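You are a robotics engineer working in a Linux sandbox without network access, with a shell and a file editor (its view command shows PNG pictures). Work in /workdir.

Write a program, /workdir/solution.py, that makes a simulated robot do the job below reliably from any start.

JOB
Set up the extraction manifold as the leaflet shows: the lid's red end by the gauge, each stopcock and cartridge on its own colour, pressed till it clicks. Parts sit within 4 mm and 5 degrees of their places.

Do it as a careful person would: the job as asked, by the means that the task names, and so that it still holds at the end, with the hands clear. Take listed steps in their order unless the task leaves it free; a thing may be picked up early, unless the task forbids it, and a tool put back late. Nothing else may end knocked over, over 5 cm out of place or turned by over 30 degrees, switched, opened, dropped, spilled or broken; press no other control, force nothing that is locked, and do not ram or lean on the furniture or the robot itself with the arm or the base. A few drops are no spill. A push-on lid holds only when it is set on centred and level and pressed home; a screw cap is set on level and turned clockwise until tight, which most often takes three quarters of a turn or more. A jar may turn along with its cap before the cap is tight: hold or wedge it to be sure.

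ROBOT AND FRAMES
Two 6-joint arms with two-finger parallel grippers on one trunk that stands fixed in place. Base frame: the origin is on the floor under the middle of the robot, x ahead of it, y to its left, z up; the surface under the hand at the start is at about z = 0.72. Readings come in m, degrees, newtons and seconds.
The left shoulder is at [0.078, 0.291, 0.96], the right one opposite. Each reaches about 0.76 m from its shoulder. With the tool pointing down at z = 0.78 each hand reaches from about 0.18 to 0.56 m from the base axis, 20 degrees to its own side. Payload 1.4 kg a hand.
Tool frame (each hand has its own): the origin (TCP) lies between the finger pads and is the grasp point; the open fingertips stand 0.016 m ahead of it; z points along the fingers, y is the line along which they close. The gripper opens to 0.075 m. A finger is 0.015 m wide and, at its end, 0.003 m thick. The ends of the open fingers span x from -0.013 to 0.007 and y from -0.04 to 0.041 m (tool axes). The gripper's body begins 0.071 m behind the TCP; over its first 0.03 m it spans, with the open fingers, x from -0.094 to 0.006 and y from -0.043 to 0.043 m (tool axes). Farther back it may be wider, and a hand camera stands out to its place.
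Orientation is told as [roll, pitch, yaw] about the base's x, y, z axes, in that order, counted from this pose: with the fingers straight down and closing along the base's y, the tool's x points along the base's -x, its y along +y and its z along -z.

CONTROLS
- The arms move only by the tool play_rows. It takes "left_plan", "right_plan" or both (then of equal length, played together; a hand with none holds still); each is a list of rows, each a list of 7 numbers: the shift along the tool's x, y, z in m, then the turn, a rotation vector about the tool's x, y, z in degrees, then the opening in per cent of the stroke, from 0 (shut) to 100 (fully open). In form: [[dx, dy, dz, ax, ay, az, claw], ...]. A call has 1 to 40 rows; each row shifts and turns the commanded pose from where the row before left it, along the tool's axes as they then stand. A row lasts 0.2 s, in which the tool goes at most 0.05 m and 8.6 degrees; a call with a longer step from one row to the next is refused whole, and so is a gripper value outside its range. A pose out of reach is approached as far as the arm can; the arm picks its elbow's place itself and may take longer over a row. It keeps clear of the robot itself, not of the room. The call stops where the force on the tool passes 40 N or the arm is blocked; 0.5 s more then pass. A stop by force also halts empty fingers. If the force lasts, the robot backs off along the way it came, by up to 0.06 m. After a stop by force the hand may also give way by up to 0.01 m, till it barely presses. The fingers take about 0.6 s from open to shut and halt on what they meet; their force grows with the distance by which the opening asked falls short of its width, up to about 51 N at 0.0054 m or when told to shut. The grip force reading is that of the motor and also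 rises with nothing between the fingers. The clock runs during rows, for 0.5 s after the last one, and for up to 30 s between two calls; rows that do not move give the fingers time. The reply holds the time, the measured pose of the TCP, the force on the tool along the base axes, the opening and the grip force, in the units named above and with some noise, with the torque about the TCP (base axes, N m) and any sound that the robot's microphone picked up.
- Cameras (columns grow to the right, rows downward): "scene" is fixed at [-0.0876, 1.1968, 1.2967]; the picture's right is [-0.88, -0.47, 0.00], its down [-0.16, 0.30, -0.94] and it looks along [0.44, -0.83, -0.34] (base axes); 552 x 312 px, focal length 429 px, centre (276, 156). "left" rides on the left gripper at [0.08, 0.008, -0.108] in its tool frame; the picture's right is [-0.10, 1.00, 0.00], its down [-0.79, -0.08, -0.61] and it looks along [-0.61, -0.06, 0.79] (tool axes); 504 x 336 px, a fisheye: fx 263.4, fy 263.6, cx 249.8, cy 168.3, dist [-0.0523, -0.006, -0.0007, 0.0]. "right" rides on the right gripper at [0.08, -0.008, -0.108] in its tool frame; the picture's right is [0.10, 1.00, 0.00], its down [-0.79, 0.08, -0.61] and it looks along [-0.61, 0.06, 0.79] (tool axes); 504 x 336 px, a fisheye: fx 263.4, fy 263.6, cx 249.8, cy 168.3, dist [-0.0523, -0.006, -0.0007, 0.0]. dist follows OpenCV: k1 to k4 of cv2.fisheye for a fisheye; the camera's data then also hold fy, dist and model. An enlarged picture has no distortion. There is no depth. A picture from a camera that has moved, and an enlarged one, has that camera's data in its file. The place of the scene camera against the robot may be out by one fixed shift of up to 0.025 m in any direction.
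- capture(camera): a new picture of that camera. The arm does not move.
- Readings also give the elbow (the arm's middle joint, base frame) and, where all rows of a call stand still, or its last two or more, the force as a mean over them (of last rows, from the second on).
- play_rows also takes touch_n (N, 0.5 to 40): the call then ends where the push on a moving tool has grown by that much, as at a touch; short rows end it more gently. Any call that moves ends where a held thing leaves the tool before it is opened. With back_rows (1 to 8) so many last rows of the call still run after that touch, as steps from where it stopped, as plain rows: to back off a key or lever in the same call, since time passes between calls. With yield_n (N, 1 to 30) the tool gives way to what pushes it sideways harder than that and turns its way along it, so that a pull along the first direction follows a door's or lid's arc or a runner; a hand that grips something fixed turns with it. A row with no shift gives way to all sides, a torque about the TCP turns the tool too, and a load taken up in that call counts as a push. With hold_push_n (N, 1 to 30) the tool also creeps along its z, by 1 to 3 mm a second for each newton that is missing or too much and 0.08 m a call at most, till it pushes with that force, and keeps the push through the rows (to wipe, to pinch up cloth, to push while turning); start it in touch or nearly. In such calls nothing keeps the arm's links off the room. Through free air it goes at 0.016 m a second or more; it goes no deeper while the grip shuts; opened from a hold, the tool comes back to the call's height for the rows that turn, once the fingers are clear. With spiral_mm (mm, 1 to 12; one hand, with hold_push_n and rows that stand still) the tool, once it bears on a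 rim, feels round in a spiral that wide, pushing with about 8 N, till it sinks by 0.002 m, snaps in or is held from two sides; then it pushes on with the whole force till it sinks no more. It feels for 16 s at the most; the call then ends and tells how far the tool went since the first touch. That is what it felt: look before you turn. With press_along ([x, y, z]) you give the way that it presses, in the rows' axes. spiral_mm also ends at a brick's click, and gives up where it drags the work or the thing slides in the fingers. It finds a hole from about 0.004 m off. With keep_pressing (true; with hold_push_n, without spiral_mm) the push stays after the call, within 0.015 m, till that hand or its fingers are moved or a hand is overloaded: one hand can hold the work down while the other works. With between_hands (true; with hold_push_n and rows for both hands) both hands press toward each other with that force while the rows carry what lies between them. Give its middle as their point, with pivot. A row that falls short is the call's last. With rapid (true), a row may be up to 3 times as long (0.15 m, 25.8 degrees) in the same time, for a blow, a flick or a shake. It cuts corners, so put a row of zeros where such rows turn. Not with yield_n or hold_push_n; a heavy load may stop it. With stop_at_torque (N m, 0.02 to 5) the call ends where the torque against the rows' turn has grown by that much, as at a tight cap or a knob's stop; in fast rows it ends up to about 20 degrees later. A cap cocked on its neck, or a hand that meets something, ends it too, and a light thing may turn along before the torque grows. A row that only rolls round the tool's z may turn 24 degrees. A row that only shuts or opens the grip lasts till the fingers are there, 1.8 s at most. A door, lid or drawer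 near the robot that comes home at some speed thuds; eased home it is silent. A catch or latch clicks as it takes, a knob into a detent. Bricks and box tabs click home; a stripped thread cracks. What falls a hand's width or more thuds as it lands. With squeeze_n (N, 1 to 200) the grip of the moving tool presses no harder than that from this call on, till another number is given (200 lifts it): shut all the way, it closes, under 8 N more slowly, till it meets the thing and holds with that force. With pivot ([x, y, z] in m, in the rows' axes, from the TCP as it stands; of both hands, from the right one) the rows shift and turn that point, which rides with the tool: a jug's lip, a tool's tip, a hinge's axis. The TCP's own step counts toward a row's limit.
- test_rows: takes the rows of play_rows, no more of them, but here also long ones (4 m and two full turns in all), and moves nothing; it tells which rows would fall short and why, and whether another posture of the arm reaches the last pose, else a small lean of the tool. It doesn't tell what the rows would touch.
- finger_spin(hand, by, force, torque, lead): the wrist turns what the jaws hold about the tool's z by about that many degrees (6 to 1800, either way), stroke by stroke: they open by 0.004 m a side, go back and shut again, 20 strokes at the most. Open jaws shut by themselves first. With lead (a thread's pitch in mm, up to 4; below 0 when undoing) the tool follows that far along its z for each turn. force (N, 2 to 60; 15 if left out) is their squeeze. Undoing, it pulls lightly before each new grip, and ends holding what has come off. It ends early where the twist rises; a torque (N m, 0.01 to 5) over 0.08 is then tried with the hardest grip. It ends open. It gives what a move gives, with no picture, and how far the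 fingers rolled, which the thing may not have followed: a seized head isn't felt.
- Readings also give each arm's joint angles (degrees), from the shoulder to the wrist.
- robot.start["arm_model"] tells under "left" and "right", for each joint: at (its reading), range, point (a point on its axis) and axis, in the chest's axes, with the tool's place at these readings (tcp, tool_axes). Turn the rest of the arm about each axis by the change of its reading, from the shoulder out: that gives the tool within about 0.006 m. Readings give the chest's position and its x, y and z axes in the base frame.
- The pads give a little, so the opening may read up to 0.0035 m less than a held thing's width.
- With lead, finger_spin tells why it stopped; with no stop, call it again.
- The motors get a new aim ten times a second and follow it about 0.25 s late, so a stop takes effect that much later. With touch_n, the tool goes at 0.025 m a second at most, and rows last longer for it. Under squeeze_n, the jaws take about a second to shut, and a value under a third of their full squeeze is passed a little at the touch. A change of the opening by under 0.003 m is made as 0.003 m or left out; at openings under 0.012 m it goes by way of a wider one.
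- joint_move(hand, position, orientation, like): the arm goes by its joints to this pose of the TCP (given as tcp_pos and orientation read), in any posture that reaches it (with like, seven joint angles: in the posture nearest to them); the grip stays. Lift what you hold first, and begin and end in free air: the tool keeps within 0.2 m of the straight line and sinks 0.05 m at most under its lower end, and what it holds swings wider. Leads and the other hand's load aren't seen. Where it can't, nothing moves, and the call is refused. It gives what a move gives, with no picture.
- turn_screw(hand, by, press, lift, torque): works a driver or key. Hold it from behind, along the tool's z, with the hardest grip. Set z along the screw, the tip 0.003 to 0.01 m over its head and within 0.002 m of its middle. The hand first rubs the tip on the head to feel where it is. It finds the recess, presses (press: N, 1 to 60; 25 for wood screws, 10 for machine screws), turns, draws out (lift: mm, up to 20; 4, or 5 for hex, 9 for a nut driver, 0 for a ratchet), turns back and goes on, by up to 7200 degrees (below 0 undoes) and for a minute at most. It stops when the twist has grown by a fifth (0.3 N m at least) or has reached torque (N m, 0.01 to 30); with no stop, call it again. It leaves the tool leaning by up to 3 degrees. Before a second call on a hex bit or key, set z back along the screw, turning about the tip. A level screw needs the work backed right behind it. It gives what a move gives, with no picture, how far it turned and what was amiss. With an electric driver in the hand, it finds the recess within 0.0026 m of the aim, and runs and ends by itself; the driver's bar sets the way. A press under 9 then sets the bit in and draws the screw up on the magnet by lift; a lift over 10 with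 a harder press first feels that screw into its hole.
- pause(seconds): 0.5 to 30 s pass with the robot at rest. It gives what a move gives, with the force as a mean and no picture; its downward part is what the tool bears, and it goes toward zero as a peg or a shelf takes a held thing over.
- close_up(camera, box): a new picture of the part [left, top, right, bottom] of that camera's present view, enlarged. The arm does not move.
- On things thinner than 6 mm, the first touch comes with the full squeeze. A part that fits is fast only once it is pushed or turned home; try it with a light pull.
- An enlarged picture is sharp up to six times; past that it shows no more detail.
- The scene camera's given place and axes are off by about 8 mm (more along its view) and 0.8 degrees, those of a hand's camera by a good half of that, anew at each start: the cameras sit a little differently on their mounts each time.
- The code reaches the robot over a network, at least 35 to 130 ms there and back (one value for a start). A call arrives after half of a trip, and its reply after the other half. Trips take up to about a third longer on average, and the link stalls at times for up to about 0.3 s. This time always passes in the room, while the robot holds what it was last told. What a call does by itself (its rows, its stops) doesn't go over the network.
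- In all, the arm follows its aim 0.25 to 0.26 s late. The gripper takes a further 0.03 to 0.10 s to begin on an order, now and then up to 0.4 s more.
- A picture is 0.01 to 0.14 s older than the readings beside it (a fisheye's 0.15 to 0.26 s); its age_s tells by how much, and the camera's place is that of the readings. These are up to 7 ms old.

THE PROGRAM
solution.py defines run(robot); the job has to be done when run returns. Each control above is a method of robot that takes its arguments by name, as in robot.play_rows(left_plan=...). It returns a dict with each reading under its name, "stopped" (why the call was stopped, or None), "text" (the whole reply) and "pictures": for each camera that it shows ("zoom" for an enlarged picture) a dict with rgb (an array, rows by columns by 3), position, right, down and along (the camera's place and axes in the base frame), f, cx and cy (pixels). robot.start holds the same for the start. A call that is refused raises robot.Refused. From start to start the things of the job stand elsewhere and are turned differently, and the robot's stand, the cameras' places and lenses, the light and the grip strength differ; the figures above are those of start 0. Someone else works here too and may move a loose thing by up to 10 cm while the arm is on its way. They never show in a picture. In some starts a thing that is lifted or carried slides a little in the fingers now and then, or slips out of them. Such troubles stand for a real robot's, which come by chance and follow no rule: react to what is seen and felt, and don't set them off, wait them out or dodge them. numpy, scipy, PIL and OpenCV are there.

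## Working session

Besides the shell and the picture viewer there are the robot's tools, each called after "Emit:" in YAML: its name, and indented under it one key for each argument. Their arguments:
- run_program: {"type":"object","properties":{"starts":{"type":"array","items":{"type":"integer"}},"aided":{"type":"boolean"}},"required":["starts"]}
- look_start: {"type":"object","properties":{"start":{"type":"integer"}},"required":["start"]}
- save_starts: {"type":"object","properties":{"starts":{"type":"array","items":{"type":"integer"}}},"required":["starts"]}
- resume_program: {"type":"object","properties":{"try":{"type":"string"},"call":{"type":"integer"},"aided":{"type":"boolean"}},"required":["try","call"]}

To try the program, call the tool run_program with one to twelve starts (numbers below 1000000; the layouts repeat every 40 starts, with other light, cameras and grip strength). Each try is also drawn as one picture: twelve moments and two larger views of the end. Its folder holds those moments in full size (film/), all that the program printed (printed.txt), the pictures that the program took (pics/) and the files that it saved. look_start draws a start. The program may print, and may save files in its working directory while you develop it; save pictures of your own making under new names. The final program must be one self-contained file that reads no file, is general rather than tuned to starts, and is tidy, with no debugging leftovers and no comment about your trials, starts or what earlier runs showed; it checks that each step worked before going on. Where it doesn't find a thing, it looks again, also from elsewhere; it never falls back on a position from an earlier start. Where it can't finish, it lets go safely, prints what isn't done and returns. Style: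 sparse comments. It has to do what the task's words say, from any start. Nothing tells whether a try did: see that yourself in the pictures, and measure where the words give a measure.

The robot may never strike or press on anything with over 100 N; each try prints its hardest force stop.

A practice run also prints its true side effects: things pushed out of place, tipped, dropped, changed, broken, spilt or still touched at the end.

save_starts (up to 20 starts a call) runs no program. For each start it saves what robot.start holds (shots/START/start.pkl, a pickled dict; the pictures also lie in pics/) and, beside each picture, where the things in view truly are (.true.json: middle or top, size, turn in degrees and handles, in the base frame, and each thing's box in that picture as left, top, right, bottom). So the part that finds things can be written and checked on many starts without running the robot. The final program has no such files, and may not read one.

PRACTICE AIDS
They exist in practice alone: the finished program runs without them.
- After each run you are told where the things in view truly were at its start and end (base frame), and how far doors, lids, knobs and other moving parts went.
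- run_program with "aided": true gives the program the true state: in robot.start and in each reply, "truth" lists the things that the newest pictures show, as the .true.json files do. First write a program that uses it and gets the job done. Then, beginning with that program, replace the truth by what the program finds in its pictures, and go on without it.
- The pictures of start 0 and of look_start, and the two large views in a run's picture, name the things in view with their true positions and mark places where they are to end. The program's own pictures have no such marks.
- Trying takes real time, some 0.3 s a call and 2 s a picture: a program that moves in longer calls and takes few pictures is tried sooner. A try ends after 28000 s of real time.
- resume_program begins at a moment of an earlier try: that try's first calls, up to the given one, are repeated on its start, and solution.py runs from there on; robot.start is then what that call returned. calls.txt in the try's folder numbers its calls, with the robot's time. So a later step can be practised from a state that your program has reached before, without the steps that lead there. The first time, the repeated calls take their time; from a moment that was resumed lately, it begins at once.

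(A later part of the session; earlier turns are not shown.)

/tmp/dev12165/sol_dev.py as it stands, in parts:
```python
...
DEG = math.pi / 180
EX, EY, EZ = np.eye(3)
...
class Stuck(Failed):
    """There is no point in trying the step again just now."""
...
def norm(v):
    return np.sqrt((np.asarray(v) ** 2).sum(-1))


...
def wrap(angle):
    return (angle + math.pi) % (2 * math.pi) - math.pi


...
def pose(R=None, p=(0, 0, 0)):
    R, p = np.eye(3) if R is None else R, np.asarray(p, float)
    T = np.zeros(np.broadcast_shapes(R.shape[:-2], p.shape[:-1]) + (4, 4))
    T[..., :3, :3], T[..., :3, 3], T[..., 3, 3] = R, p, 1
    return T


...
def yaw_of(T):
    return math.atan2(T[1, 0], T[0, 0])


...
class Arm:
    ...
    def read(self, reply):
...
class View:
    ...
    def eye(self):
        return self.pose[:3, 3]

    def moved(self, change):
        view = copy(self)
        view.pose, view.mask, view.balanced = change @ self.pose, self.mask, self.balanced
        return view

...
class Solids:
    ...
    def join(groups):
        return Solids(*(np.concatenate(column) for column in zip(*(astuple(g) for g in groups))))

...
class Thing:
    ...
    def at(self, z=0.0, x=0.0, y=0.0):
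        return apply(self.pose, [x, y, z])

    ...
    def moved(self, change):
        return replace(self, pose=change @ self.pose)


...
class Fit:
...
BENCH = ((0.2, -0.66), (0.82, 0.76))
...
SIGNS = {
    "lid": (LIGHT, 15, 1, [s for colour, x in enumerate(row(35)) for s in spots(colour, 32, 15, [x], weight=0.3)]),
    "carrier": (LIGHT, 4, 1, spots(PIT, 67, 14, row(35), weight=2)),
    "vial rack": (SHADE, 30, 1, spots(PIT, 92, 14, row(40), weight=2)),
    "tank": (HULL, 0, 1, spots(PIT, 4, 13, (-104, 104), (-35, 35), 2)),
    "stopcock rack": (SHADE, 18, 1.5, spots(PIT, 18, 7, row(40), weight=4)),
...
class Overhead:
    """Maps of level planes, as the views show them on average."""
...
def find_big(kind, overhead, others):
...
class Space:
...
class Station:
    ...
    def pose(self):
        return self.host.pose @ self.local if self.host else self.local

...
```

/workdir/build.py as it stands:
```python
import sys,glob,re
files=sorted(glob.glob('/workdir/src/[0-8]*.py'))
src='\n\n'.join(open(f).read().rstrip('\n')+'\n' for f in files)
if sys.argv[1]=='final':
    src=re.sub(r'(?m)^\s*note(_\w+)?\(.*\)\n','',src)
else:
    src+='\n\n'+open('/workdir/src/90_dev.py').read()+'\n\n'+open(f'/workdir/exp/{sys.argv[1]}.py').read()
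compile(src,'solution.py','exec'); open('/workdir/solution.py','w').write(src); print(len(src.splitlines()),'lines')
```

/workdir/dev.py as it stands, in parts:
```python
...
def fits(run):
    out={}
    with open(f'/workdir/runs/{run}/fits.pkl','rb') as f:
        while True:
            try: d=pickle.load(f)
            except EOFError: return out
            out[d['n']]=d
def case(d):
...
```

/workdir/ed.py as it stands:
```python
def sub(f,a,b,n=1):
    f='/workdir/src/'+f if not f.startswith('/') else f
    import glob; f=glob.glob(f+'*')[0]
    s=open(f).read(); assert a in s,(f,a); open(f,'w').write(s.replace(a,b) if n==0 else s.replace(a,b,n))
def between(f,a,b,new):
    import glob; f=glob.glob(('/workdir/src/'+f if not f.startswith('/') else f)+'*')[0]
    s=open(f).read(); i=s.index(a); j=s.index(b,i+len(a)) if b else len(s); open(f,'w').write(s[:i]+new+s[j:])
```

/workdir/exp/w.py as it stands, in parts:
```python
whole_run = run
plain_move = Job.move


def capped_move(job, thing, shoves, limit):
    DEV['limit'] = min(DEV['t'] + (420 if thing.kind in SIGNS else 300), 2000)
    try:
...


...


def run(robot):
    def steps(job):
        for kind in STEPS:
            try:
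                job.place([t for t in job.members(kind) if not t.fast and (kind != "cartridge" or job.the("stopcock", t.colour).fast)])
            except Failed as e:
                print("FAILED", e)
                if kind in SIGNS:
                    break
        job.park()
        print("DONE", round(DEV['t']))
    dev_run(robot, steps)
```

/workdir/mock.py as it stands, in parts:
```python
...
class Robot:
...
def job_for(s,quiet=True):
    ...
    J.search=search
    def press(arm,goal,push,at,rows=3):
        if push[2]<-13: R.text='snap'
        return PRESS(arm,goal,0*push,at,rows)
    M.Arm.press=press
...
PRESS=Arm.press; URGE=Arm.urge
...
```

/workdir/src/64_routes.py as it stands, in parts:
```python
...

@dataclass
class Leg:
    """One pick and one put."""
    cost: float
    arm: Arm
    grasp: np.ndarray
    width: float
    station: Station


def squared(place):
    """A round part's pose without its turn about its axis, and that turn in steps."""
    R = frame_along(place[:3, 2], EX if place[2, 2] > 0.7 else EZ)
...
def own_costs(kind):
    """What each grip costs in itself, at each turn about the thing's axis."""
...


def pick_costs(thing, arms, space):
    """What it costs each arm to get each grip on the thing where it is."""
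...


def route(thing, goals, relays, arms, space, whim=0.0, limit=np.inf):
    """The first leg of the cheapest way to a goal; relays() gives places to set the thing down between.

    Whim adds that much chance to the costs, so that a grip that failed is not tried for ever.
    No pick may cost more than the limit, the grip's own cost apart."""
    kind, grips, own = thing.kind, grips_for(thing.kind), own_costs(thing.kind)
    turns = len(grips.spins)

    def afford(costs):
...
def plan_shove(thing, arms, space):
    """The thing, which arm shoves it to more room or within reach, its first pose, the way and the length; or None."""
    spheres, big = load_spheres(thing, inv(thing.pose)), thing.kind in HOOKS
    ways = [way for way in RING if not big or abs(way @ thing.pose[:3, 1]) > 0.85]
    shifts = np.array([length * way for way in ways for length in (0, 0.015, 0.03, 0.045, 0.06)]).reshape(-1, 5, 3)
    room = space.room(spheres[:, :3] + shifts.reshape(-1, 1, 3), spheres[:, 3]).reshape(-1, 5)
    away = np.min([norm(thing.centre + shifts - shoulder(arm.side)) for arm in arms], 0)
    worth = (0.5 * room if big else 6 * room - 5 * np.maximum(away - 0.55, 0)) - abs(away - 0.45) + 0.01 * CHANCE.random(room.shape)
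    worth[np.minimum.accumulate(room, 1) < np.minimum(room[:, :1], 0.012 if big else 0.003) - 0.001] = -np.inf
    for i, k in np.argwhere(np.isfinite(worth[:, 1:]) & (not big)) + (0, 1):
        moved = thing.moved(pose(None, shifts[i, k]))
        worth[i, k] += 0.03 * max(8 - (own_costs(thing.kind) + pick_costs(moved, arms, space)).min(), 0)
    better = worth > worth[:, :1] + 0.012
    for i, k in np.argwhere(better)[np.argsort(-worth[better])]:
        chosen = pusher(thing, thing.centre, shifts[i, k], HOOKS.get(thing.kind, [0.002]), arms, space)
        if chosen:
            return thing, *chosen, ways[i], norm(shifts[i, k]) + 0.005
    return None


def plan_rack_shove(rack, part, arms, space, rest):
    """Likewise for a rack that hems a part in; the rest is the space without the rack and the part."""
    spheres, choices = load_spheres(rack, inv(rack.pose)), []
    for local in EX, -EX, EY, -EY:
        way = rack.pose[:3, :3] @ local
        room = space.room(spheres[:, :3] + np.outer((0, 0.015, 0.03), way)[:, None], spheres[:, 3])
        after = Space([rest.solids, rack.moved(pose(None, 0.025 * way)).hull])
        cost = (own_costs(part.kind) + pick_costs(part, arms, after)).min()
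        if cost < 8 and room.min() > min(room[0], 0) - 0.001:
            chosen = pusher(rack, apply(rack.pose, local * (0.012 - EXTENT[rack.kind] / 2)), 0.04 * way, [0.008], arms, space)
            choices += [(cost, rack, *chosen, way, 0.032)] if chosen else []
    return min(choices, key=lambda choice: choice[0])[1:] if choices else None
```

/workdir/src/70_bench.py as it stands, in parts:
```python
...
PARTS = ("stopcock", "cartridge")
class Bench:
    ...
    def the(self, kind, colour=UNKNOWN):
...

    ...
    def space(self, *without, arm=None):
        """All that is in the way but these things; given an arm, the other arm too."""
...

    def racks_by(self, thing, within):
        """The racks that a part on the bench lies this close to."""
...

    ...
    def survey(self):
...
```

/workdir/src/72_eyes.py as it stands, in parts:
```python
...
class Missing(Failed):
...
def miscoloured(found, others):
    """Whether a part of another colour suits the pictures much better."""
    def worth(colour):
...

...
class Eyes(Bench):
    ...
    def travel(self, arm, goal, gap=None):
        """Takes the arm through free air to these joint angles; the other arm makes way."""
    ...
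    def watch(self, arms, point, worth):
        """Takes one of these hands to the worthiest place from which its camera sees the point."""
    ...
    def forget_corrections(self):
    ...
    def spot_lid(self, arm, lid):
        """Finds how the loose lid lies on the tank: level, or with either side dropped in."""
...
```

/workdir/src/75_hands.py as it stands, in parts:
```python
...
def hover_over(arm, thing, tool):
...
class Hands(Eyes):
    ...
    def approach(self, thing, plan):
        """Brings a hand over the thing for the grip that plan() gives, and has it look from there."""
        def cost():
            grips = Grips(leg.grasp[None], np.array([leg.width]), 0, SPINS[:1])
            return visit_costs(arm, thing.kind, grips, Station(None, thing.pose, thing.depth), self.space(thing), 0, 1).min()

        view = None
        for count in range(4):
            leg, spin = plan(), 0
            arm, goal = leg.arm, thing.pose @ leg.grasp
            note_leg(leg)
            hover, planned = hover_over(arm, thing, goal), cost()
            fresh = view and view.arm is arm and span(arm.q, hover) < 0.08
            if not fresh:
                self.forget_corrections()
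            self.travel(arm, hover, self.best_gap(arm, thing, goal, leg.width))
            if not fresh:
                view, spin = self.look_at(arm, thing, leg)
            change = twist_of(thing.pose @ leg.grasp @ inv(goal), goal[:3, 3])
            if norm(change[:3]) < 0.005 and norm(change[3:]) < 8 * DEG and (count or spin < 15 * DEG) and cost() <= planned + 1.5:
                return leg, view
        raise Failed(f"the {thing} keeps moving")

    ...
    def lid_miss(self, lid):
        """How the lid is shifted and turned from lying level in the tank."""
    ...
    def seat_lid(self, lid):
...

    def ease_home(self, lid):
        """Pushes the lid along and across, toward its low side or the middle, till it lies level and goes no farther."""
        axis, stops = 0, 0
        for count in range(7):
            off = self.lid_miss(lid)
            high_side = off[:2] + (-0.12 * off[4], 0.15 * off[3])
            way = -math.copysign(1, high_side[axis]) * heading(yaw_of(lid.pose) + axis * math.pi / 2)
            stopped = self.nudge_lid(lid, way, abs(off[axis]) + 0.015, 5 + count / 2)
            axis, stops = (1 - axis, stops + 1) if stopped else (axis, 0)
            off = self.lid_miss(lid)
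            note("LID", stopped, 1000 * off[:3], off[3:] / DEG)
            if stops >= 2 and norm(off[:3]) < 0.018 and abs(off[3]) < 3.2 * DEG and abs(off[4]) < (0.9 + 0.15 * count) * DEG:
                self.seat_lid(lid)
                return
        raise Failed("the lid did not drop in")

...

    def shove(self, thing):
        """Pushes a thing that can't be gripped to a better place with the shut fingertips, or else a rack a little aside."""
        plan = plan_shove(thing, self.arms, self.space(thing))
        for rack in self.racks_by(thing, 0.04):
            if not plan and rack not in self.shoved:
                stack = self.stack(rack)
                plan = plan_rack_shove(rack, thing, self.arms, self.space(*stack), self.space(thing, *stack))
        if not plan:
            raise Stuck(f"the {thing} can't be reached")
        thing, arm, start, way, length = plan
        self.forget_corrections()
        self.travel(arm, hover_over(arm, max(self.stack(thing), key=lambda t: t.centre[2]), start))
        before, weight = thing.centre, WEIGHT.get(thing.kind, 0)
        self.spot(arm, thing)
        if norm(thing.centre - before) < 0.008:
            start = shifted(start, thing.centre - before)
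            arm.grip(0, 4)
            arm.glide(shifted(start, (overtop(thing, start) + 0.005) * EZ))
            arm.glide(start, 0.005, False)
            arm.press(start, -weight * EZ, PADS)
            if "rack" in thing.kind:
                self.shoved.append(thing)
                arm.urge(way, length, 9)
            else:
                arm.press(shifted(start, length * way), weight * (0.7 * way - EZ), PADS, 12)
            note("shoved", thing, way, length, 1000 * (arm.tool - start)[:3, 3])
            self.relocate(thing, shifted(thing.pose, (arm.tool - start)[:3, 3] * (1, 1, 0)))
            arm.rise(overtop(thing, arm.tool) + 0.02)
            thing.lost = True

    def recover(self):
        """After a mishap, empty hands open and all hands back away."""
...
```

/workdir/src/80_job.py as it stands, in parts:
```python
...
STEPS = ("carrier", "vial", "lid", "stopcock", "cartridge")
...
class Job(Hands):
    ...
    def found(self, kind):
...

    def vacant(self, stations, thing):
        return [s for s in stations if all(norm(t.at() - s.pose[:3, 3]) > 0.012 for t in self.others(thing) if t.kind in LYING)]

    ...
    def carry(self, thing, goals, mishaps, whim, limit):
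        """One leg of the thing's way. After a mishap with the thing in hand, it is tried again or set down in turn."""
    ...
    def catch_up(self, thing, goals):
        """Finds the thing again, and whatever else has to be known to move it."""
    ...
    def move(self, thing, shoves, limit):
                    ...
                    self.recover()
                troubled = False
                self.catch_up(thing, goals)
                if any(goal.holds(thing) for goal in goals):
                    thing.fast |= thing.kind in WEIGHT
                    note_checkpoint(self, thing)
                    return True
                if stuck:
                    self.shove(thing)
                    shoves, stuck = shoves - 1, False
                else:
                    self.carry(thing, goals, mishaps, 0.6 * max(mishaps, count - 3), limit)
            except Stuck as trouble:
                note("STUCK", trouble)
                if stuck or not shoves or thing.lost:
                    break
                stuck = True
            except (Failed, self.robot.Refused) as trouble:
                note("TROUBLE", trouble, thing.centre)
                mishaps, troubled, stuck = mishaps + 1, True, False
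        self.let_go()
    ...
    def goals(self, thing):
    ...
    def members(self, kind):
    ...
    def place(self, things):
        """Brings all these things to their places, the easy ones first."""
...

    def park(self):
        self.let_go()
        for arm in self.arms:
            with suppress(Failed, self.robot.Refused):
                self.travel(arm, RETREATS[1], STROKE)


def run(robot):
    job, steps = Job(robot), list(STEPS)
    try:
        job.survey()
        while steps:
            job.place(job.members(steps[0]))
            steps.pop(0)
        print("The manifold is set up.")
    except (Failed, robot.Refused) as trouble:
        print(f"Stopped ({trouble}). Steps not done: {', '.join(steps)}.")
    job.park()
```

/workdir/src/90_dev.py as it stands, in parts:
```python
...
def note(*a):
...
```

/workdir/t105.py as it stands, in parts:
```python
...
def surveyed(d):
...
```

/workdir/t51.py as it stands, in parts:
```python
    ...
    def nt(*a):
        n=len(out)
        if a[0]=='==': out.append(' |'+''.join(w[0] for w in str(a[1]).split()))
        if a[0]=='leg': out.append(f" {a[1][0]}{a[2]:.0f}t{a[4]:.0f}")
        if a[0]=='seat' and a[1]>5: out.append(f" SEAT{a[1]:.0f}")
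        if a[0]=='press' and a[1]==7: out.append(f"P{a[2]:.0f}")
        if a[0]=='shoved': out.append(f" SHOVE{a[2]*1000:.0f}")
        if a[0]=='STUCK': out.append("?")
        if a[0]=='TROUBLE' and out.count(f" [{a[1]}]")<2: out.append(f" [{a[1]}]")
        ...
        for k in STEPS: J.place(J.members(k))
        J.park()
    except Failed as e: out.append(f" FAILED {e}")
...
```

```bash
cd /workdir && cat src/50_find.py src/36_models.py t105.py t106.py dev.py
```

```text
# ---------------------------------------------------------------- finding things

BENCH = ((0.2, -0.66), (0.82, 0.76))
CELL = 0.003
LIGHT, SHADE, PIT, HULL, BRIGHT = range(20, 25)


def spots(cue, z, size, xs, ys=(0,), weight=1.0):
    return [((cue, z, size), x, y, weight / len(xs) / len(ys)) for x in xs for y in ys]


# What gives each big thing away from above: its body (cue, height, weight), and its spots.
SIGNS = {
    "lid": (LIGHT, 15, 1, [s for colour, x in enumerate(row(35)) for s in spots(colour, 32, 15, [x], weight=0.3)]),
    "carrier": (LIGHT, 4, 1, spots(PIT, 67, 14, row(35), weight=2)),
    "vial rack": (SHADE, 30, 1, spots(PIT, 92, 14, row(40), weight=2)),
    "tank": (HULL, 0, 1, spots(PIT, 4, 13, (-104, 104), (-35, 35), 2)),
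    "stopcock rack": (SHADE, 18, 1.5, spots(PIT, 18, 7, row(40), weight=4)),
    "cartridge rack": (SHADE, 25, 1, spots(PIT, 30, 13, row(40), weight=2) + spots(BRIGHT, 56, 8, row(40), weight=0.8)
                       + spots(BRIGHT, 56, 8, row(40)[1:] - 20, weight=-0.6)),
}


def slid(image, x, y):
    """The map as it is that far off, in millimetres."""
    move = np.array([[1, 0, -x / CELL / 1000], [0, 1, -y / CELL / 1000]])
    return cv2.warpAffine(image, move, image.shape[::-1], flags=cv2.INTER_NEAREST, borderMode=cv2.BORDER_REPLICATE)


class Overhead:
    """Maps of level planes, as the views show them on average."""

    def __init__(self, views, region, floor=TABLE):
        self.views, self.floor, self.planes, self.maps = views, floor, {}, {}
        self.xy = np.stack(np.meshgrid(*(a + CELL * np.arange((b - a) // (4 * CELL) * 4) for a, b in zip(*region))), -1)

    def plane(self, height):
        if height not in self.planes:
            coarse = cv2.resize(self.xy, None, fx=0.25, fy=0.25)
            P = np.dstack([coarse, np.full(coarse.shape[:2], self.floor + height / 1000)])
            self.planes = dict([*self.planes.items()][-2:] + [(height, [])])
            for v in self.views:
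                away = norm(P - v.eye)
                weight = np.clip(1.3 - away / 0.6, 0, 1) ** 2 * (v.eye[2] - P[..., 2] > 0.35 * away)
                fine = cv2.resize(np.dstack([v.project(P), weight]).astype(np.float32), None, fx=4, fy=4)
                where = v.sees(fine[..., :2]) & (fine[..., 2] > 0)
                if where.any():
                    self.planes[height].append((where, fine[where, 2], hsv_of(sample(v.balanced, fine[where, :2]))))
        return self.planes[height]

    def map(self, cue, height, size=3):
        key = cue, height, size
        if key not in self.maps:
            self.maps[key] = self._map(*key)
        return self.maps[key]

    def _map(self, cue, height, size):
        if cue == PIT:
            light = self.map(LIGHT, height)
            rim = np.min([slid(light, *size * heading(a)[:2]) for a in np.arange(0, 360, 30) * DEG], 0)
            return cv2.dilate(np.clip(rim - self.map(LIGHT, height, size // 2), 0, 0.4), np.ones((2 + size // 10,) * 2))
        if size > 3:
            return cv2.GaussianBlur(self.map(cue, height), (0, 0), size / 3000 / CELL)
        if cue == HULL:
            return self.map(GLASS, 4) * self.map(GLASS, 110)
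        if cue == BRIGHT:
            return np.max([self.map(colour, height) for colour in range(6)], 0)
        if cue == SHADE:
            return np.clip(-self.map(LIGHT, height), 0, 0.4)
        total, weights = np.zeros((2,) + self.xy.shape[:2], np.float32)
        for where, weight, hsv in self.plane(height):
            total[where] += weight * (np.minimum(hsv[:, 2] * (1 - hsv[:, 1] / 2), 1.5) - 1 if cue == LIGHT else likeness(cue, hsv))
            weights[where] += weight
        return total / (weights + 0.03)

    def peaks(self, score, least):
        tops = (score == cv2.dilate(score, np.ones((7, 7)))) & (score > least)
        return [(s, *xy) for s, xy in zip(score[tops], self.xy[tops])]

    def search(self, kind, count, others):
        """The likeliest places and turns of a big thing, clear of the others."""
        free, found = (self.xy[..., 0] > 0.255).astype(np.float32), []
        cue, height, weight, marks = SIGNS[kind]
        length, width = 1000 * EXTENT[kind][:2]
        body, along = self.map(cue, height, 10), row(length / 6)
        for other in others:
            local = abs((self.xy - other.pose[:2, 3]) @ other.pose[:2, :2])
            free[(local < np.array(EXTENT[other.kind][:2]) / 2 + 0.008).all(-1)] = 0
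        for yaw in np.arange(0, 360 if kind == "lid" else 180, 2) * DEG:
            R = turn(2, yaw)[:2, :2]

            def mean(image, xs, ys):
                return sum(slid(image, *R @ (x, y)) for x in xs for y in ys) / len(xs) / len(ys)

            sides = np.maximum(*(mean(body, along, [s * (width / 2 + 12)]) for s in (1, -1)))
            ends = mean(body, (-length / 2 - 12, length / 2 + 12), [0])
            score = weight * (mean(body, along, (12 - width / 2, width / 2 - 12)) - 0.7 * sides - 0.3 * ends)
            score += sum(share * mean(self.map(*key), [x], [y]) for key, x, y, share in marks)
            score *= mean(free, (-80, 0, 80), [0]) > 0.99
            found += [(*peak, yaw) for peak in self.peaks(score, max(0.6 * score.max(), 0.05))]
        kept = []
        for _, x, y, yaw in sorted(found, reverse=True):
            if len(kept) < count and all(math.hypot(x - a, y - b) > 0.02 or abs(wrap(2 * (yaw - c))) > 0.5 for a, b, c in kept):
                kept.append((x, y, yaw))
        return [flat(x, y, self.floor, yaw) for x, y, yaw in kept]


def best_views(thing, views, count):
    """The views that show the thing largest and from above."""
    def worth(v):
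        points = apply(thing.pose, np.array(list(product((-0.5, 0, 0.5), [0], (0, 1)))) * EXTENT[thing.kind])
        away = v.eye - thing.centre
        return v.sees(v.project(points)).mean() ** 2 * min(v.lens.f[0], 600) / norm(away) * max(unit(away)[2], 0) ** 0.5
    return [v for w, v in sorted(((worth(v), v) for v in views), key=lambda pair: pair[0])[-count:] if w > 50]


def best_fit(guesses, views, others, prior, reach, count=4):
    seen = [(guess, best_views(guess, views, count)) for guess in guesses]
    return best([fit([guess], prior(guess), shown_in, others, reach) for guess, shown_in in seen if shown_in])


def on_bench(thing):
    return spread_matrix((0.02, 0.02, 0.003), (0.002, 0.002, 0.2))


def upright(thing):
    return spread_matrix((0.003, 0.003, 0.001), (0.03, 0.03, 1))


def lying(thing):
    return spread_matrix((0.001, 0.01, 0.01), (0.3, 0.01, 0.6), frame_along(thing.axis, EZ))


def find_big(kind, overhead, others):
    found = None
    for count, place in enumerate(overhead.search(kind, 12, others)):
        if count < 4 or not found or found.quality < 0.45:
            found = best(filter(None, [found, best_fit([Thing(kind, place)], overhead.views, others, on_bench, 0.008, 6)]))
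    if found and kind == "tank":
        ends = [best_fit([Thing(kind, found.thing.pose @ flat(0, 0, 0, yaw))], overhead.views, others, on_bench, 0.004, 8) for yaw in (0, math.pi)]
        found = max(filter(None, ends), key=lambda end: end.quality + 0.3 * gauge_quality(end), default=None)
    return found


def gauge_quality(found):
    """How well the tank's gauge and hose barb show where the fit has them."""
    scores = [score for view in found.views for o in outlines_of([found.thing], view, [], 0.002) for score in o.scores()[(o.k > 0) & (o.k < 4)]]
    return sum(scores) / (len(scores) + 10)


def laid(kind, colour, x, y, yaw, roll, floor):
    """A part on its side, with the middle of its colour at x and y."""
    middle, height, slope = LYING[kind]
    R = turn(2, yaw) @ turn(1, math.pi / 2 - slope) @ turn(2, roll + math.pi)
    return Thing(kind, pose(R, (x, y, floor + height) - R[:, 2] * middle), colour)


def find_lying(kinds, colour, overhead, others):
    """Fits of parts to the patches of this colour that no known thing accounts for."""
    patches = overhead.map(AMBER if colour == UNKNOWN else colour, 9)
    found = []
    for _, x, y in sorted(overhead.peaks(cv2.GaussianBlur(patches, (0, 0), 2), 0.3), reverse=True)[:4]:
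        near = (norm(overhead.xy - (x, y)) < 0.024) * np.maximum(patches - 0.25, 0)
        points, weights = overhead.xy[near > 0], near[near > 0]
        x, y = np.average(points, 0, weights)
        long = np.linalg.eigh(np.cov(points.T, aweights=weights, ddof=0))[1][:, 1]
        guesses = [laid(kind, colour, x, y, math.atan2(long[1], long[0]) + flip, roll, overhead.floor) for kind in kinds
                   for flip in (0, math.pi) for roll in ((0.5, 2.6) if kind == "stopcock" else (0,))]
        found.append(best_fit(guesses, overhead.views, others, lying, 0.005, 3))
    return [f for f in found if f]


def find_standing(kind, colour, overhead, rack, others):
    patches = overhead.map(colour, round(1000 * (SEAT[kind] + LYING[kind][0])) + 4, 6)
    shown = {x: patches.flat[norm(overhead.xy - rack.at(x=x)[:2]).argmin()] for x in row(0.04)}
    guesses = [Thing(kind, rack.pose @ flat(x, 0, SEAT[kind], yaw), colour, rack, SUNK[kind]) for x in shown if shown[x] > 0.25
               for yaw in ((0, math.pi) if kind == "stopcock" else (0,))]
    return list(filter(None, [best_fit(guesses, overhead.views, others, upright, 0.003)]))
def row(pitch):
    return (np.arange(6) - 2.5) * pitch


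def rack(height, hole):
    return Shape(box(GREY, 236, 44, 0, height), *(disc(DARK, hole, height, x) for x in row(40)))


def luer(paint):
    return tube(paint, 1.3, 0, 1.9, 2.35), tube(paint, 2.35, 1.9, 9)


# A part's z runs up from its tip. The gauge is at the tank's -x end, and so is the lid's red spot.
GAUGE = np.array([-97, -65, 39.5])
FITTINGS = stub(DARK, 18.8, 14, 1, GAUGE), stub(BRASS, 4.5, 20, 0, (-132, 0, 49))
SHAPES = {
    "tank": Shape(box(GLASS, 242.5, 99.5, 3, 115.5), *FITTINGS, stub(WHITE, 17.4, 0.4, 1, GAUGE - 7.2 * EY),
                  *(tube(DARK, 7.8, 0, 3, x=x, y=y) for x in (-104.5, 104.5) for y in (-35, 35))),
    "carrier": Shape(box(WHITE, 228, 84, 0, 4), box(WHITE, 220, 32, 4, 12.5), box(WHITE, 220, 32, 55, 67),
                     *(box(WHITE, 7, 32, 12.5, 55, x) for x in (-106.5, 106.5)),
                     *(disc(UNKNOWN, 8.45, z, x) for x in row(35) for z in (12.5, 67))),
    "lid": Shape(box(WHITE, 232, 88, 0, 8.8), box(WHITE, 243.5, 99.6, 8.8, 15), box(WHITE, 216, 28, 15, 32),
                 *(disc(paint, radius, 32, x, layer) for colour, x in enumerate(row(35))
                   for paint, radius, layer in ((colour, 11, 1), (WHITE, 3.9, 2), (DARK, 2.3, 3)))),
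    "vial rack": rack(32, 8.8), "stopcock rack": rack(18, 2.7), "cartridge rack": rack(32, 7.7),
    "vial": Shape(tube(GLOSS, 7.8, 0, 74), tube(WHITE, 7.8, 74, 82), tube(AMBER, 7.8, 82, 92),
                  disc(UNKNOWN, 7.82, 92), disc(DARK, 6.7, 92, layer=2)),
    "stopcock": Shape(*luer(OWN), tube(OWN, 6.47, 9, 41), disc(OWN, 3.7, 41),
                      stub(PALE, 4, 5.5, 1, (0, -6.75, 20)), box(PALE, 3.3, 2.4, 13.2, 26.7, y=-10.7)),
    "cartridge": Shape(*luer(WHITE), tube(WHITE, 4, 9, 12, 7.5), tube(WHITE, 7.5, 12, 35), tube(OWN, 7.5, 35, 63),
                       tube(WHITE, 7.5, 63, 71), tube(WHITE, 10.5, 71, 73), disc(UNKNOWN, 5.9, 73)),
}
HULLS = {kind: shape.solids[~shape.solids.mark] for kind, shape in SHAPES.items()} | {
    "tank": Solids.join([*FITTINGS, *(box(GLASS, 244, 5, 0, 118, y=y) for y in (-47.5, 47.5)),
                         *(box(GLASS, 5, 100, 0, 118, x) for x in (-119.5, 119.5))]),
    "vial": tube(AMBER, 8, 0, 92),
    "stopcock": Solids.join([tube(OWN, 2.4, 0, 9), tube(OWN, 6.5, 9, 41), box(WHITE, 4, 6, 13, 27, y=-9)]),
    "cartridge": Solids.join([tube(WHITE, 2.4, 0, 9), tube(WHITE, 7.5, 10, 71), tube(WHITE, 10.5, 71, 73)]),
}
EXTENT = {kind: np.array(size) / 1000 for kind, size in {
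    "tank": (244, 100, 118), "carrier": (228, 84, 67), "lid": (244, 100, 32),
    "vial rack": (236, 44, 32), "stopcock rack": (236, 44, 18), "cartridge rack": (236, 44, 32),
    "vial": (16, 16, 92), "stopcock": (13, 13, 41), "cartridge": (15, 15, 73)}.items()}
WEIGHT = {"carrier": 2.8, "lid": 4.2}
LID_SEAT = 0.109
# The height of a part's tip in its rack.
SEAT = {"vial": 0.007, "stopcock": 0.009, "cartridge": 0.007}
SUNK = {kind: EXTENT[kind + " rack"][2] - seat for kind, seat in SEAT.items()}
# Of a part on its side: the middle of its colour, that point's height, and the slope of its axis.
LYING = {"vial": (0.04, 0.008, 0), "stopcock": (0.025, 0.0065, 0), "cartridge": (0.049, 0.0094, 2.9 * DEG)}
from t99 import *
def surveyed(d):
    cp=sorted(glob.glob(d+'/cp_*.pkl'),key=lambda s:float(s.split('_')[-1][:-4]))[0]
    J=restore(None,cp); M=moves(d)[:20]; V=[]
    for a in J.arms:
        P=sorted(glob.glob(f'{d}/pics/*_{a.side}.png'))[1:11]
        for p,m in zip(P,[m for m in M if m['side']==a.side]):
            pic=json.load(open(p[:-3]+'json')); pic['rgb']=cv2.imread(p)[...,::-1].copy()
            a.motor,a.way,a.gap=m['motor'],m['way'],m['gap']; V.append(View(pic,a))
    return J,V
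if __name__=='__main__':
  ims=[]
  for d in sorted(glob.glob('runs/02[012]_start*')+glob.glob('runs/018_start*')):
    J,V=surveyed(d); t=J.the('tank'); out=[]
    for T in t.pose, t.pose@flat(0,0,0,math.pi):
        h=replace(t,pose=T); vs=best_views(h,V,8)
        f=fit([h],on_bench(h),vs,[],0.004)
        O=[o for v in f.views for o in outlines_of([f.thing],v,[],0.002)]
        sc=np.concatenate([o.scores()[np.isin(o.k,(1,2,3))] for o in O])
        g=apply(T,GAUGE/1000)
        gl=np.mean([sample(v.balanced,v.project(g)).mean() for v in V if v.sees(v.project(g))]+[1])
        out.append(f"q{f.quality:.2f} fit {sc.mean():.2f}/{len(sc):3d} sum {sc.sum():4.0f} light {gl:.2f}")
    print(d[5:].ljust(12),round(yaw_of(t.pose)/DEG),*out,sep=' | ')
from t105 import *
d='runs/'+sys.argv[1]; kind=sys.argv[2]
J,V=surveyed(d); O=Overhead(V,BENCH)
before=[t for t in J.things if t.kind in SIGNS and list(SIGNS).index(t.kind)<list(SIGNS).index(kind)]
G=O.search(kind,8,before)
for T in G:
    g=Thing(kind,T); vs=best_views(g,V,6); f=fit([g],on_bench(g),vs,before,0.008) if vs else None
    print(T[:2,3],round(yaw_of(T)/DEG),f and (round(f.quality,2),f.thing.at()[:2],round(yaw_of(f.thing.pose)/DEG)))
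def im(m,k): return np.clip(m[::-1,::-1].T*k,0,255).astype(np.uint8)
def top(m,k): return np.clip(m.T[::-1,::-1]*k,0,255).astype(np.uint8)
show([top(O.map(LIGHT,30)+1,128),top(O.map(SHADE,25,10),600),top(O.map(PIT,30,13),600),top(O.map(BRIGHT,56,8),255)],'a',2,1.5)
import sys,glob,pickle,types,time,json
import numpy as np
np.set_printoptions(precision=3,suppress=True,linewidth=200)
def load(files=None):
    src=''.join(open(f).read()+'\n\n' for f in files or sorted(glob.glob('/workdir/src/[0-9]*.py')))
    import os; d=f'/tmp/dev{os.getpid()}'; os.makedirs(d,exist_ok=True); open(d+'/sol_dev.py','w').write(src)
    sys.path.insert(0,d); import sol_dev; return sol_dev
S=load(); globals().update({k:v for k,v in vars(S).items() if not k.startswith('__')})
from mont import mont
def survey(s,run='009'):
    log,start=pickle.load(open(f'/workdir/runs/{run}_start{s}/survey.pkl','rb'))
    robot=types.SimpleNamespace(start=start)
    A={sd:Arm(robot,sd) for sd in SIDES}
    V=[View(start['pictures'][sd],A[sd]) for sd in SIDES]
    for l in log:
        a=A[l['side']]; a.motor,a.way,a.gap=l['motor'],l['way'],l['gap']; V.append(View(l['pic'],a))
    return A,V
def show(ims,name,cols=2,scale=1.0): mont([np.ascontiguousarray(i[...,::-1]) if i.ndim==3 else cv2.cvtColor(i,cv2.COLOR_GRAY2BGR) for i in ims],f'/workdir/v/{name}.png',cols,scale)
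def calibrated(s,run='009',extra=None):
    A,V=survey(s,run)
    Z=[]
    if extra:
        for l in pickle.load(open(f'/workdir/runs/{extra}_start{s}/log.pkl','rb')):
            a=A[l['side']]; a.read(l['r']); a.way=np.sign(l['qc']-a.motor)*0.7
            Z+=[View(z,a) for z in l['zooms']]; 
            V.append(View(l['pic'],a)); V[-1].zooms=Z[len(Z)-len(l['zooms']):]
    pts=calibrate(list(A.values()),V)
    for v in V:
        for z in getattr(v,'zooms',[]): z.place(v.q-v.motor-v.arm.wind(v.motor,v.way))
    for a in A.values(): a.cast=bench_cast([v for v in V if v.arm is a])
    return (A,V,pts,Z) if extra else (A,V,pts)
def draw(view,things,others=(),scale=1,crop=None,reach=.002):
    im=cv2.resize(view.rgb,None,fx=scale,fy=scale,interpolation=cv2.INTER_CUBIC); allp=[]
    m=cv2.resize(view.mask,None,fx=scale,fy=scale,interpolation=cv2.INTER_NEAREST); cv2.drawContours(im,cv2.findContours(m,1,1)[0],-1,(0,120,255),1)
    for o in outlines_of(list(things),view,list(others),reach):
        allp.append(o.pixels)
        for p,s in zip(o.pixels,o.scores()):
            cv2.circle(im,np.round(((p+.5)*scale-.5)*8).astype(int),6,(0,255,255) if s>.3 else (255,0,255),-1,cv2.LINE_AA,3)
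    if crop:
        if not allp: return None
        p=np.concatenate(allp)*scale; c=(p.min(0)+p.max(0))/2
        im=cv2.getRectSubPix(im,(crop,crop),tuple(np.round(c)))
    return im
def ortho(v,T,w,h,res):
    X,Y=np.meshgrid(np.arange(-w,w,res),np.arange(h,-h,-res)); return sample(v.rgb,v.project(apply(T,np.stack([X,Y,0*X],-1))))
def bench(s,fresh=False):
    import os
    f=f'/workdir/cache/bench{s}.pkl'; os.makedirs('/workdir/cache',exist_ok=True)
    A,V=survey(s); B=Bench.__new__(Bench); B.robot=None; B.arms=list(A.values()); B.things=[]; B.posts=[]; B.arms[0].other,B.arms[1].other=B.arms[::-1]
    if fresh or not os.path.exists(f):
        B.interpret(V); pickle.dump((B.things,B.posts,[(a.offset,a.mount,a.base,a.cast) for a in B.arms]),open(f,'wb'))
    B.things,B.posts,ar=pickle.load(open(f,'rb'))
    B.marks=np.array([p.pose[0,:3,3]+(p.size[0,2]-.01)*EZ for p in B.posts]).reshape(-1,3)
    for a,x in zip(B.arms,ar): a.offset,a.mount,a.base,a.cast=x
    for v in V: v.place()
    B.views=V; B.outline=cv2.convexHull(np.float32([t.corners[:, :2] for t in B.things]).reshape(-1, 2))[:, 0]
    return B
def fits(run):
    out={}
    with open(f'/workdir/runs/{run}/fits.pkl','rb') as f:
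        while True:
            try: d=pickle.load(f)
            except EOFError: return out
            out[d['n']]=d
def case(d):
    V=[]
    for w in d['views']:
        v=View.__new__(View); v.rgb=cv2.imdecode(w['png'],1); v.lens=Lens.__new__(Lens); v.lens.__dict__.update(w['lens'])
        a=v.arm=Arm.__new__(Arm); a.__dict__.update({k:w[k] for k in('side','mount','cast','base','offset')})
        v.__dict__.update({k:w[k] for k in('motor','way','gap','q','pose')}); v.other_arm=w.get('other_arm',(np.zeros((0,3)),np.zeros(0))); V.append(v)
    mk=lambda t:Thing(**{k:x for k,x in t.items() if k in Thing.__dataclass_fields__})
    th=d['thing']
    return ([mk(t) for t in th] if isinstance(th,list) else mk(th)),V,[mk(t) for t in d['others']]
```

```bash
cd /workdir && cat > e130.py <<'EOF'
from ed import *
sub('64','''def route(thing, goals''','''def easiest_pick(thing, arms, space):
    return (own_costs(thing.kind) + pick_costs(thing, arms, space)).min()


def route(thing, goals''')
sub('64','''        moved = thing.moved(pose(None, shifts[i, k]))
        worth[i, k] += 0.03 * max(8 - (own_costs(thing.kind) + pick_costs(moved, arms, space)).min(), 0)
''','''        worth[i, k] += 0.03 * max(8 - easiest_pick(thing.moved(pose(None, shifts[i, k])), arms, space), 0)
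''')
sub('64','''        after = Space([rest.solids, rack.moved(pose(None, 0.025 * way)).hull])
        cost = (own_costs(part.kind) + pick_costs(part, arms, after)).min()
''','''        cost = easiest_pick(part, arms, Space([rest.solids, rack.moved(pose(None, 0.025 * way)).hull]))
''')
sub('64','''@dataclass
class Leg:''','''@dataclass
class Shove:
    """A push with the shut fingertips, from a pose just behind the thing."""
    thing: Thing
    arm: Arm
    start: np.ndarray
    way: np.ndarray
    length: float


@dataclass
class Leg:''')
sub('64','''    """The thing, which arm shoves it to more room or within reach, its first pose, the way and the length; or None."""''','''    """The shove that brings the thing to more room or within reach, if there is one."""''')
sub('64','''            return thing, *chosen, ways[i], norm(shifts[i, k]) + 0.005''','''            return Shove(thing, *chosen, ways[i], norm(shifts[i, k]) + 0.005)''')
sub('64','''            choices += [(cost, rack, *chosen, way, 0.032)] if chosen else []
    return min(choices, key=lambda choice: choice[0])[1:] if choices else None''','''            choices += [(cost, Shove(rack, *chosen, way, 0.032))] if chosen else []
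    return min(choices, key=lambda choice: choice[0])[1] if choices else None''')
between('75','''    def shove(self, thing):''','''        self.forget_corrections()
        self.travel(arm, hover_over(arm, max(''','''    def best_shove(self, thing):
        """A shove for a thing that can't be gripped; where that won't free it, a little one for a rack beside it."""
        plan = plan_shove(thing, self.arms, self.space(thing))
        for rack in (t for t in self.racks_by(thing, 0.04) if t not in self.shoved):
            if plan and easiest_pick(thing.moved(pose(None, (plan.length - 0.005) * plan.way)), self.arms, self.space(thing)) < 10:
                break
            stack = self.stack(rack)
            aside = plan_rack_shove(rack, thing, self.arms, self.space(*stack), self.space(thing, *stack))
            if aside:
                return aside
        if not plan:
            raise Stuck(f"the {thing} can't be reached")
        return plan

    def shove(self, thing, arm, start, way, length):
''')
sub('80','''                    self.shove(thing)
''','''                    self.shove(**vars(self.best_shove(thing)))
''')
sub('80','''                    self.carry(thing, goals, mishaps, 0.6 * max(mishaps, count - 3), limit)
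''','''                    goals[-1].cost *= 0.6 if count > 1 else 1
                    self.carry(thing, goals, mishaps, 0.6 * max(mishaps, count - 3), limit)
''')
sub('80','''    def vacant(self''','''    def take_stock(self):
        self.survey()
        for kind in SIGNS:
            try:
                self.found(kind)
            except (Failed, self.robot.Refused):
                self.things.remove(self.the(kind))

    def vacant(self''')
sub('75','''    def ease_home(self, lid):''','''    def secure_lid(self, lid):
        """Looks whether the lid still lies level in the tank, and pushes it home if it doesn't."""
        self.forget_corrections()
        for aside in lid.pose[:3, 1], -lid.pose[:3, 1]:
            arm = self.watch(self.arms, lid.centre, lambda way: -6 * norm(way - 0.15 * aside - 0.2 * EZ))
            if arm:
                self.spot_lid(arm, lid)
                off = self.lid_miss(lid)
                note("LEVEL", 1000 * off[:3], off[3:] / DEG)
                if abs(off[3]) < 2.8 * DEG and abs(off[4]) < DEG:
                    self.seat_lid(lid)
                    return
        self.ease_home(lid)

    def ease_home(self, lid):''')
sub('80','''    def park(self):''','''    def lid_is_home(self):
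        lid = self.the("lid")
        for _ in range(3):
            with suppress(Failed, self.robot.Refused):
                self.recover()
                self.catch_up(lid, [])
                self.secure_lid(lid)
                return True
        self.seat_lid(lid)
        lid.lost = False
        return False

    def park(self):''')
between('80','''def run(robot):''',None,'''def run(robot):
    job, steps, home = Job(robot), list(STEPS), True
    try:
        job.take_stock()
        while steps:
            job.place(job.members(steps[0]))
            if steps.pop(0) in PARTS:
                home = job.lid_is_home()
        print("The manifold is set up." if home else "All parts are on, but the lid is not seen to lie level in the tank.")
    except (Failed, robot.Refused) as trouble:
        print(f"Stopped ({trouble}). Steps not done: {', '.join(steps)}.")
    finally:
        job.park()
''') if False else None
s=open('src/80_job.py').read(); s=s[:s.index('def run(robot):')]+'''def run(robot):
    job, steps, home = Job(robot), list(STEPS), True
    try:
        job.take_stock()
        while steps:
            job.place(job.members(steps[0]))
            if steps.pop(0) in PARTS:
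                home = job.lid_is_home()
        print("The manifold is set up." if home else "All parts are on, but the lid is not seen to lie level in the tank.")
    except (Failed, robot.Refused) as trouble:
        print(f"Stopped ({trouble}). Steps not done: {', '.join(steps)}.")
    finally:
        job.park()
'''
open('src/80_job.py','w').write(s)
sub('90','job.survey()','job.take_stock()')
EOF
cat ed.py; PYTHONPATH=/workdir python3 e130.py && sed -n '/def best_shove/,/def recover/p' src/75_hands.py
```

```text
def sub(f,a,b,n=1):
    f='/workdir/src/'+f if not f.startswith('/') else f
    import glob; f=glob.glob(f+'*')[0]
    s=open(f).read(); assert a in s,(f,a); open(f,'w').write(s.replace(a,b) if n==0 else s.replace(a,b,n))
def between(f,a,b,new):
    import glob; f=glob.glob(('/workdir/src/'+f if not f.startswith('/') else f)+'*')[0]
    s=open(f).read(); i=s.index(a); j=s.index(b,i+len(a)) if b else len(s); open(f,'w').write(s[:i]+new+s[j:])
    def best_shove(self, thing):
        """A shove for a thing that can't be gripped; where that won't free it, a little one for a rack beside it."""
        plan = plan_shove(thing, self.arms, self.space(thing))
        for rack in (t for t in self.racks_by(thing, 0.04) if t not in self.shoved):
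            if plan and easiest_pick(thing.moved(pose(None, (plan.length - 0.005) * plan.way)), self.arms, self.space(thing)) < 10:
                break
            stack = self.stack(rack)
            aside = plan_rack_shove(rack, thing, self.arms, self.space(*stack), self.space(thing, *stack))
            if aside:
                return aside
        if not plan:
            raise Stuck(f"the {thing} can't be reached")
        return plan

    def shove(self, thing, arm, start, way, length):
        self.forget_corrections()
        self.travel(arm, hover_over(arm, max(self.stack(thing), key=lambda t: t.centre[2]), start))
        before, weight = thing.centre, WEIGHT.get(thing.kind, 0)
        self.spot(arm, thing)
        if norm(thing.centre - before) < 0.008:
            start = shifted(start, thing.centre - before)
            arm.grip(0, 4)
            arm.glide(shifted(start, (overtop(thing, start) + 0.005) * EZ))
            arm.glide(start, 0.005, False)
            arm.press(start, -weight * EZ, PADS)
            if "rack" in thing.kind:
                self.shoved.append(thing)
                arm.urge(way, length, 9)
            else:
                arm.press(shifted(start, length * way), weight * (0.7 * way - EZ), PADS, 12)
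            note("shoved", thing, way, length, 1000 * (arm.tool - start)[:3, 3])
            self.relocate(thing, shifted(thing.pose, (arm.tool - start)[:3, 3] * (1, 1, 0)))
            arm.rise(overtop(thing, arm.tool) + 0.02)
            thing.lost = True

    def recover(self):
```

```bash
cd /workdir && cat > e131.py <<'EOF'
from ed import *
sub('80','''                    goals[-1].cost *= 0.6 if count > 1 else 1
''','''                    if thing.kind == "stopcock" and count > 1:
                        goals[-1].cost *= 0.6
''')
sub('/workdir/mock.py','''    def press(arm,goal,push,at,rows=3):
        if push[2]<-13: R.text='snap'
        return PRESS(arm,goal,0*push,at,rows)''','''    def press(arm,goal,push,at,rows=3,keen=1):
        if push[2]<-13: R.text='snap'
        return PRESS(arm,goal,0*push,at,rows,keen)
    J.shoved=[]; M.miscoloured=lambda *a:False''')
sub('/workdir/t51.py','''f" SHOVE{a[2]*1000:.0f}"''','''f" SHOVE({a[1]}){a[3]*1000:.0f}"''')
sub('/workdir/t51.py','''        J.park()''','''        out.append(f" home {J.lid_is_home()}")
        J.park()''')
sub('/workdir/exp/w.py','''                if kind in SIGNS:
                    break
''','''                if kind in SIGNS:
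                    break
            if kind in PARTS and not job.lid_is_home():
                print("FAILED lid not level")
''')
EOF
PYTHONPATH=/workdir python3 e131.py && (python3 t51.py 0 6 8 & python3 t51.py 2 9 11; wait)
```

```text
2 t883 pics148 cpu41  |c l1t10 |v l0t15 |v l0t15 |v l0t15 |v l0t15 |v l0t15 |v l0t15 |l r1t40 |rs l1t30 |os l12t105 r5t70 l0t30 |ys r5t70 l0t30 |gs r8t90 l0t15 |bs l0t-0 |ps r7t-180 l1t55 |rc l2t-30 |oc r6t80 SEAT5 |yc r6t120 l1t-42 |gc r2t62 [DESYNC right [ 65.  63.  22.  76. 149.  64.] [ 65.  62.  23.  76. 149.  64.]] |bc r2t-30 |pc r2t-30 home True
0 t984 pics161 cpu44  |c l1t20 |v l0t-0 |v l0t15 |v l0t15 |v l0t30 |v l0t30 |v l0t30 |l r6t50 l1t20 |rs r16t105 r4t70 |os r10t-180 r5t-50 l0t30 |ys r6t70 l1t15 |gs l1t30 |bs r6t70 l1t30 |ps r13t-180 l8t-60 l2t45 |rc l2t-50 |oc r9t80 SEAT5 |yc l2t-30 |gc r6t70 SEAT6 |bc l3t-42 |pc l5t-42 home True
9 t924 pics153 cpu34  |c l4t50 |v r0t30 |v r0t30 |v r0t30 |v r0t30 |v l0t30 |v r1t45 |l? |l? |l? SHOVE(lid)65 r5t50 |rs r7t70 l0t30 |os l6t90 l1t30 |ys r5t80 r0t30 |gs r8t90 r1t45 |bs r8t-105 r2t-50 |ps r0t15 |rc r4t-60 |oc r8t-60 |yc r4t62 |gc r2t-50 |bc r1t-30 |pc r5t90 home True
6 t1028 pics172 cpu43  |c l4t-10 |v l0t30 |v l0t30 |v l0t30 |v l0t30 |v l0t15 |v l0t30 |l r7t40 l1t40 |rs l10t90 l2t45 |os l6t70 l1t30 |ys r10t-180 l5t70 l1t30 |gs r4t30 l0t30 |bs r4t15 l0t30 |ps r6t80 l0t30 |rc? |oc r7t-60 |yc l3t-50 |gc r6t70 SEAT6 |bc r8t80 SEAT6 |pc r9t-75 l1t62 |rc r6t-42 home True
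11 t861 pics149 cpu30  |c l2t40 |v l0t15 |v l0t15 |v l0t15 |v l0t15 |v l0t15 |v l0t30 |l r2t50 |rs r8t90 l0t45 |os l1t-15 |ys l0t30 |gs l5t80 l0t45 |bs l5t70 l0t30 |ps l6t-60 l0t-0 |rc l4t-50 |oc l6t-60 |yc l2t-42 |gc l1t-42 |bc l1t-42 |pc l1t-42 home True
8 t998 pics157 cpu42  |c l10t40 SEAT5 |v l0t45 |v r0t45 |v r0t30 |v r0t45 |v r0t45 |v l0t30 |l? |l? |l? SHOVE(lid)65 r8t40 r2t40 |rs r10t90 r1t45 |os r7t90 r2t45 |ys r2t45 |gs? |bs r9t-180 l4t62 |ps r6t70 l2t30 |gs? |gs? SHOVE(green stopcock)65 r8t70 r4t45 |rc r3t-30 |oc r3t-42 |yc r4t-60 |gc r4t70 |bc r9t90 SEAT6 |pc r6t70 [DESYNC right [ 49.  64.  21.  53. 155.  54.] [ 49.  63.  23.  52. 155.  54.]] home True
```

```bash
cd /workdir && cat > t110.py <<'EOF'
from t105 import *
for d in sys.argv[1:]:
    d='runs/'+d
    J,V=surveyed(d); O=Overhead(V,BENCH); got=[]; out=[]; t0=time.time()
    for kind in SIGNS:
        f=find_big(kind,O,got); old=J.the(kind)
        if f and f.quality>0.3: got.append(f.thing)
        out.append(f"{kind[:4]} q{f.quality:.2f} "+(f"d{1000*norm((f.thing.at()-old.at())[:2]):.0f} y{wrap(yaw_of(f.thing.pose)-yaw_of(old.pose))/DEG:.0f}" if old else f"NEW {f.thing.at()[:2]}"))
    print(d[5:],*out,f"{time.time()-t0:.0f}s",sep=' | ',flush=True)
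EOF
(python3 t110.py 022_start{12,13,14,15,16,17} & python3 t110.py 022_start{18,19,45,46,48,49}; wait)
```

```text
022_start18 | lid q0.71 d0 y-0 | carr q0.80 d0 y-0 | vial q0.71 d0 y0 | tank q0.70 d0 y-0 | stop q0.78 d0 y-0 | cart q0.77 d0 y-0 | 9s
022_start12 | lid q0.67 d0 y0 | carr q0.81 d1 y-1 | vial q0.51 d0 y0 | tank q0.56 d1 y-1 | stop q0.65 d0 y0 | cart q0.79 d0 y-0 | 9s
022_start19 | lid q0.65 d0 y-0 | carr q0.84 d0 y-0 | vial q0.68 d0 y-0 | tank q0.60 d1 y-0 | stop q0.68 d0 y-0 | cart q0.60 d0 y0 | 9s
022_start13 | lid q0.73 d0 y-0 | carr q0.81 d0 y-0 | vial q0.70 d0 y0 | tank q0.67 d0 y-0 | stop q0.73 d0 y-0 | cart q0.67 d0 y-0 | 9s
022_start45 | lid q0.69 d1 y0 | carr q0.84 d0 y0 | vial q0.68 d0 y0 | tank q0.67 d1 y-0 | stop q0.78 d0 y0 | cart q0.59 d0 y0 | 9s
022_start14 | lid q0.64 d1 y0 | carr q0.80 d0 y0 | vial q0.67 d0 y0 | tank q0.63 d0 y-180 | stop q0.68 d1 y0 | cart q0.64 d1 y0 | 9s
022_start46 | lid q0.72 d0 y0 | carr q0.86 d0 y-0 | vial q0.73 d0 y-0 | tank q0.68 d0 y-0 | stop q0.71 d0 y-0 | cart q0.71 d0 y-0 | 9s
022_start15 | lid q0.64 d0 y-0 | carr q0.79 d0 y-0 | vial q0.72 d0 y-0 | tank q0.65 d2 y-0 | stop q0.72 d0 y0 | cart q0.68 d0 y0 | 9s
022_start48 | lid q0.72 d0 y-0 | carr q0.86 d0 y0 | vial q0.70 d0 y-0 | tank q0.69 d1 y0 | stop q0.77 d0 y-0 | cart q0.78 NEW [ 0.49 -0.34] | 9s
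022_start16 | lid q0.73 d0 y-0 | carr q0.81 d0 y-0 | vial q0.68 d0 y-0 | tank q0.68 d3 y-0 | stop q0.83 d1 y-0 | cart q0.76 d0 y-0 | 9s
022_start17 | lid q0.73 d0 y-0 | carr q0.86 d0 y0 | vial q0.70 d0 y-0 | tank q0.65 d0 y0 | stop q0.77 d1 y0 | cart q0.82 d0 y-0 | 8s
022_start49 | lid q0.66 d0 y-0 | carr q0.74 d0 y-0 | vial q0.56 d0 y-0 | tank q0.61 d0 y0 | stop q0.64 d0 y-0 | cart q0.77 d0 y-0 | 9s
```

```bash
cd /workdir && cat > t111.py <<'EOF'
from dev import *
for d in sys.argv[1:]:
    F=fits(d); n=0; al=[]; racks=[]
    for k,f in F.items():
        if f['label']=='spot' and f['thing'][0]['kind'] in PARTS and f['q'][0]<0.7:
            th,V,others=case(f)
            g=Thing(**{a:b for a,b in f['found'][0].items() if a in Thing.__dataclass_fields__})
            found=Fit(g,np.eye(4),[np.ones(100)*f['q'][0]],V); n+=1
            if miscoloured(found,others): al.append((k,str(g),round(f['q'][0],2)))
    print(d,n,al,flush=True)
EOF
(python3 t111.py 022_start{12,13,14,15,16,17} & python3 t111.py 022_start{18,19,45,46,48,49}; wait)
```

```text
022_start18 3 []
022_start19 5 []
022_start12 12 []
022_start45 5 []
022_start46 3 []
022_start13 8 []
022_start48 10 []
022_start14 27 [(156, 'red cartridge', np.float64(0.49)), (157, 'red cartridge', np.float64(0.49)), (158, 'red cartridge', np.float64(0.45)), (163, 'red cartridge', np.float64(0.5)), (164, 'red cartridge', np.float64(0.47)), (169, 'red cartridge', np.float64(0.5)), (170, 'red cartridge', np.float64(0.46)), (178, 'orange cartridge', np.float64(0.57)), (179, 'orange cartridge', np.float64(0.51)), (184, 'orange cartridge', np.float64(0.51)), (185, 'orange cartridge', np.float64(0.5)), (191, 'orange cartridge', np.float64(0.51)), (192, 'orange cartridge', np.float64(0.47)), (202, 'yellow cartridge', np.float64(0.47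)), (203, 'yellow cartridge', np.float64(0.41))]
022_start49 22 []
022_start15 2 []
022_start16 19 []
022_start17 6 []
```

```bash
cd /workdir && python3 build.py w && rm -rf src_023 && cp -r src src_023
```

```text
3104 lines
```

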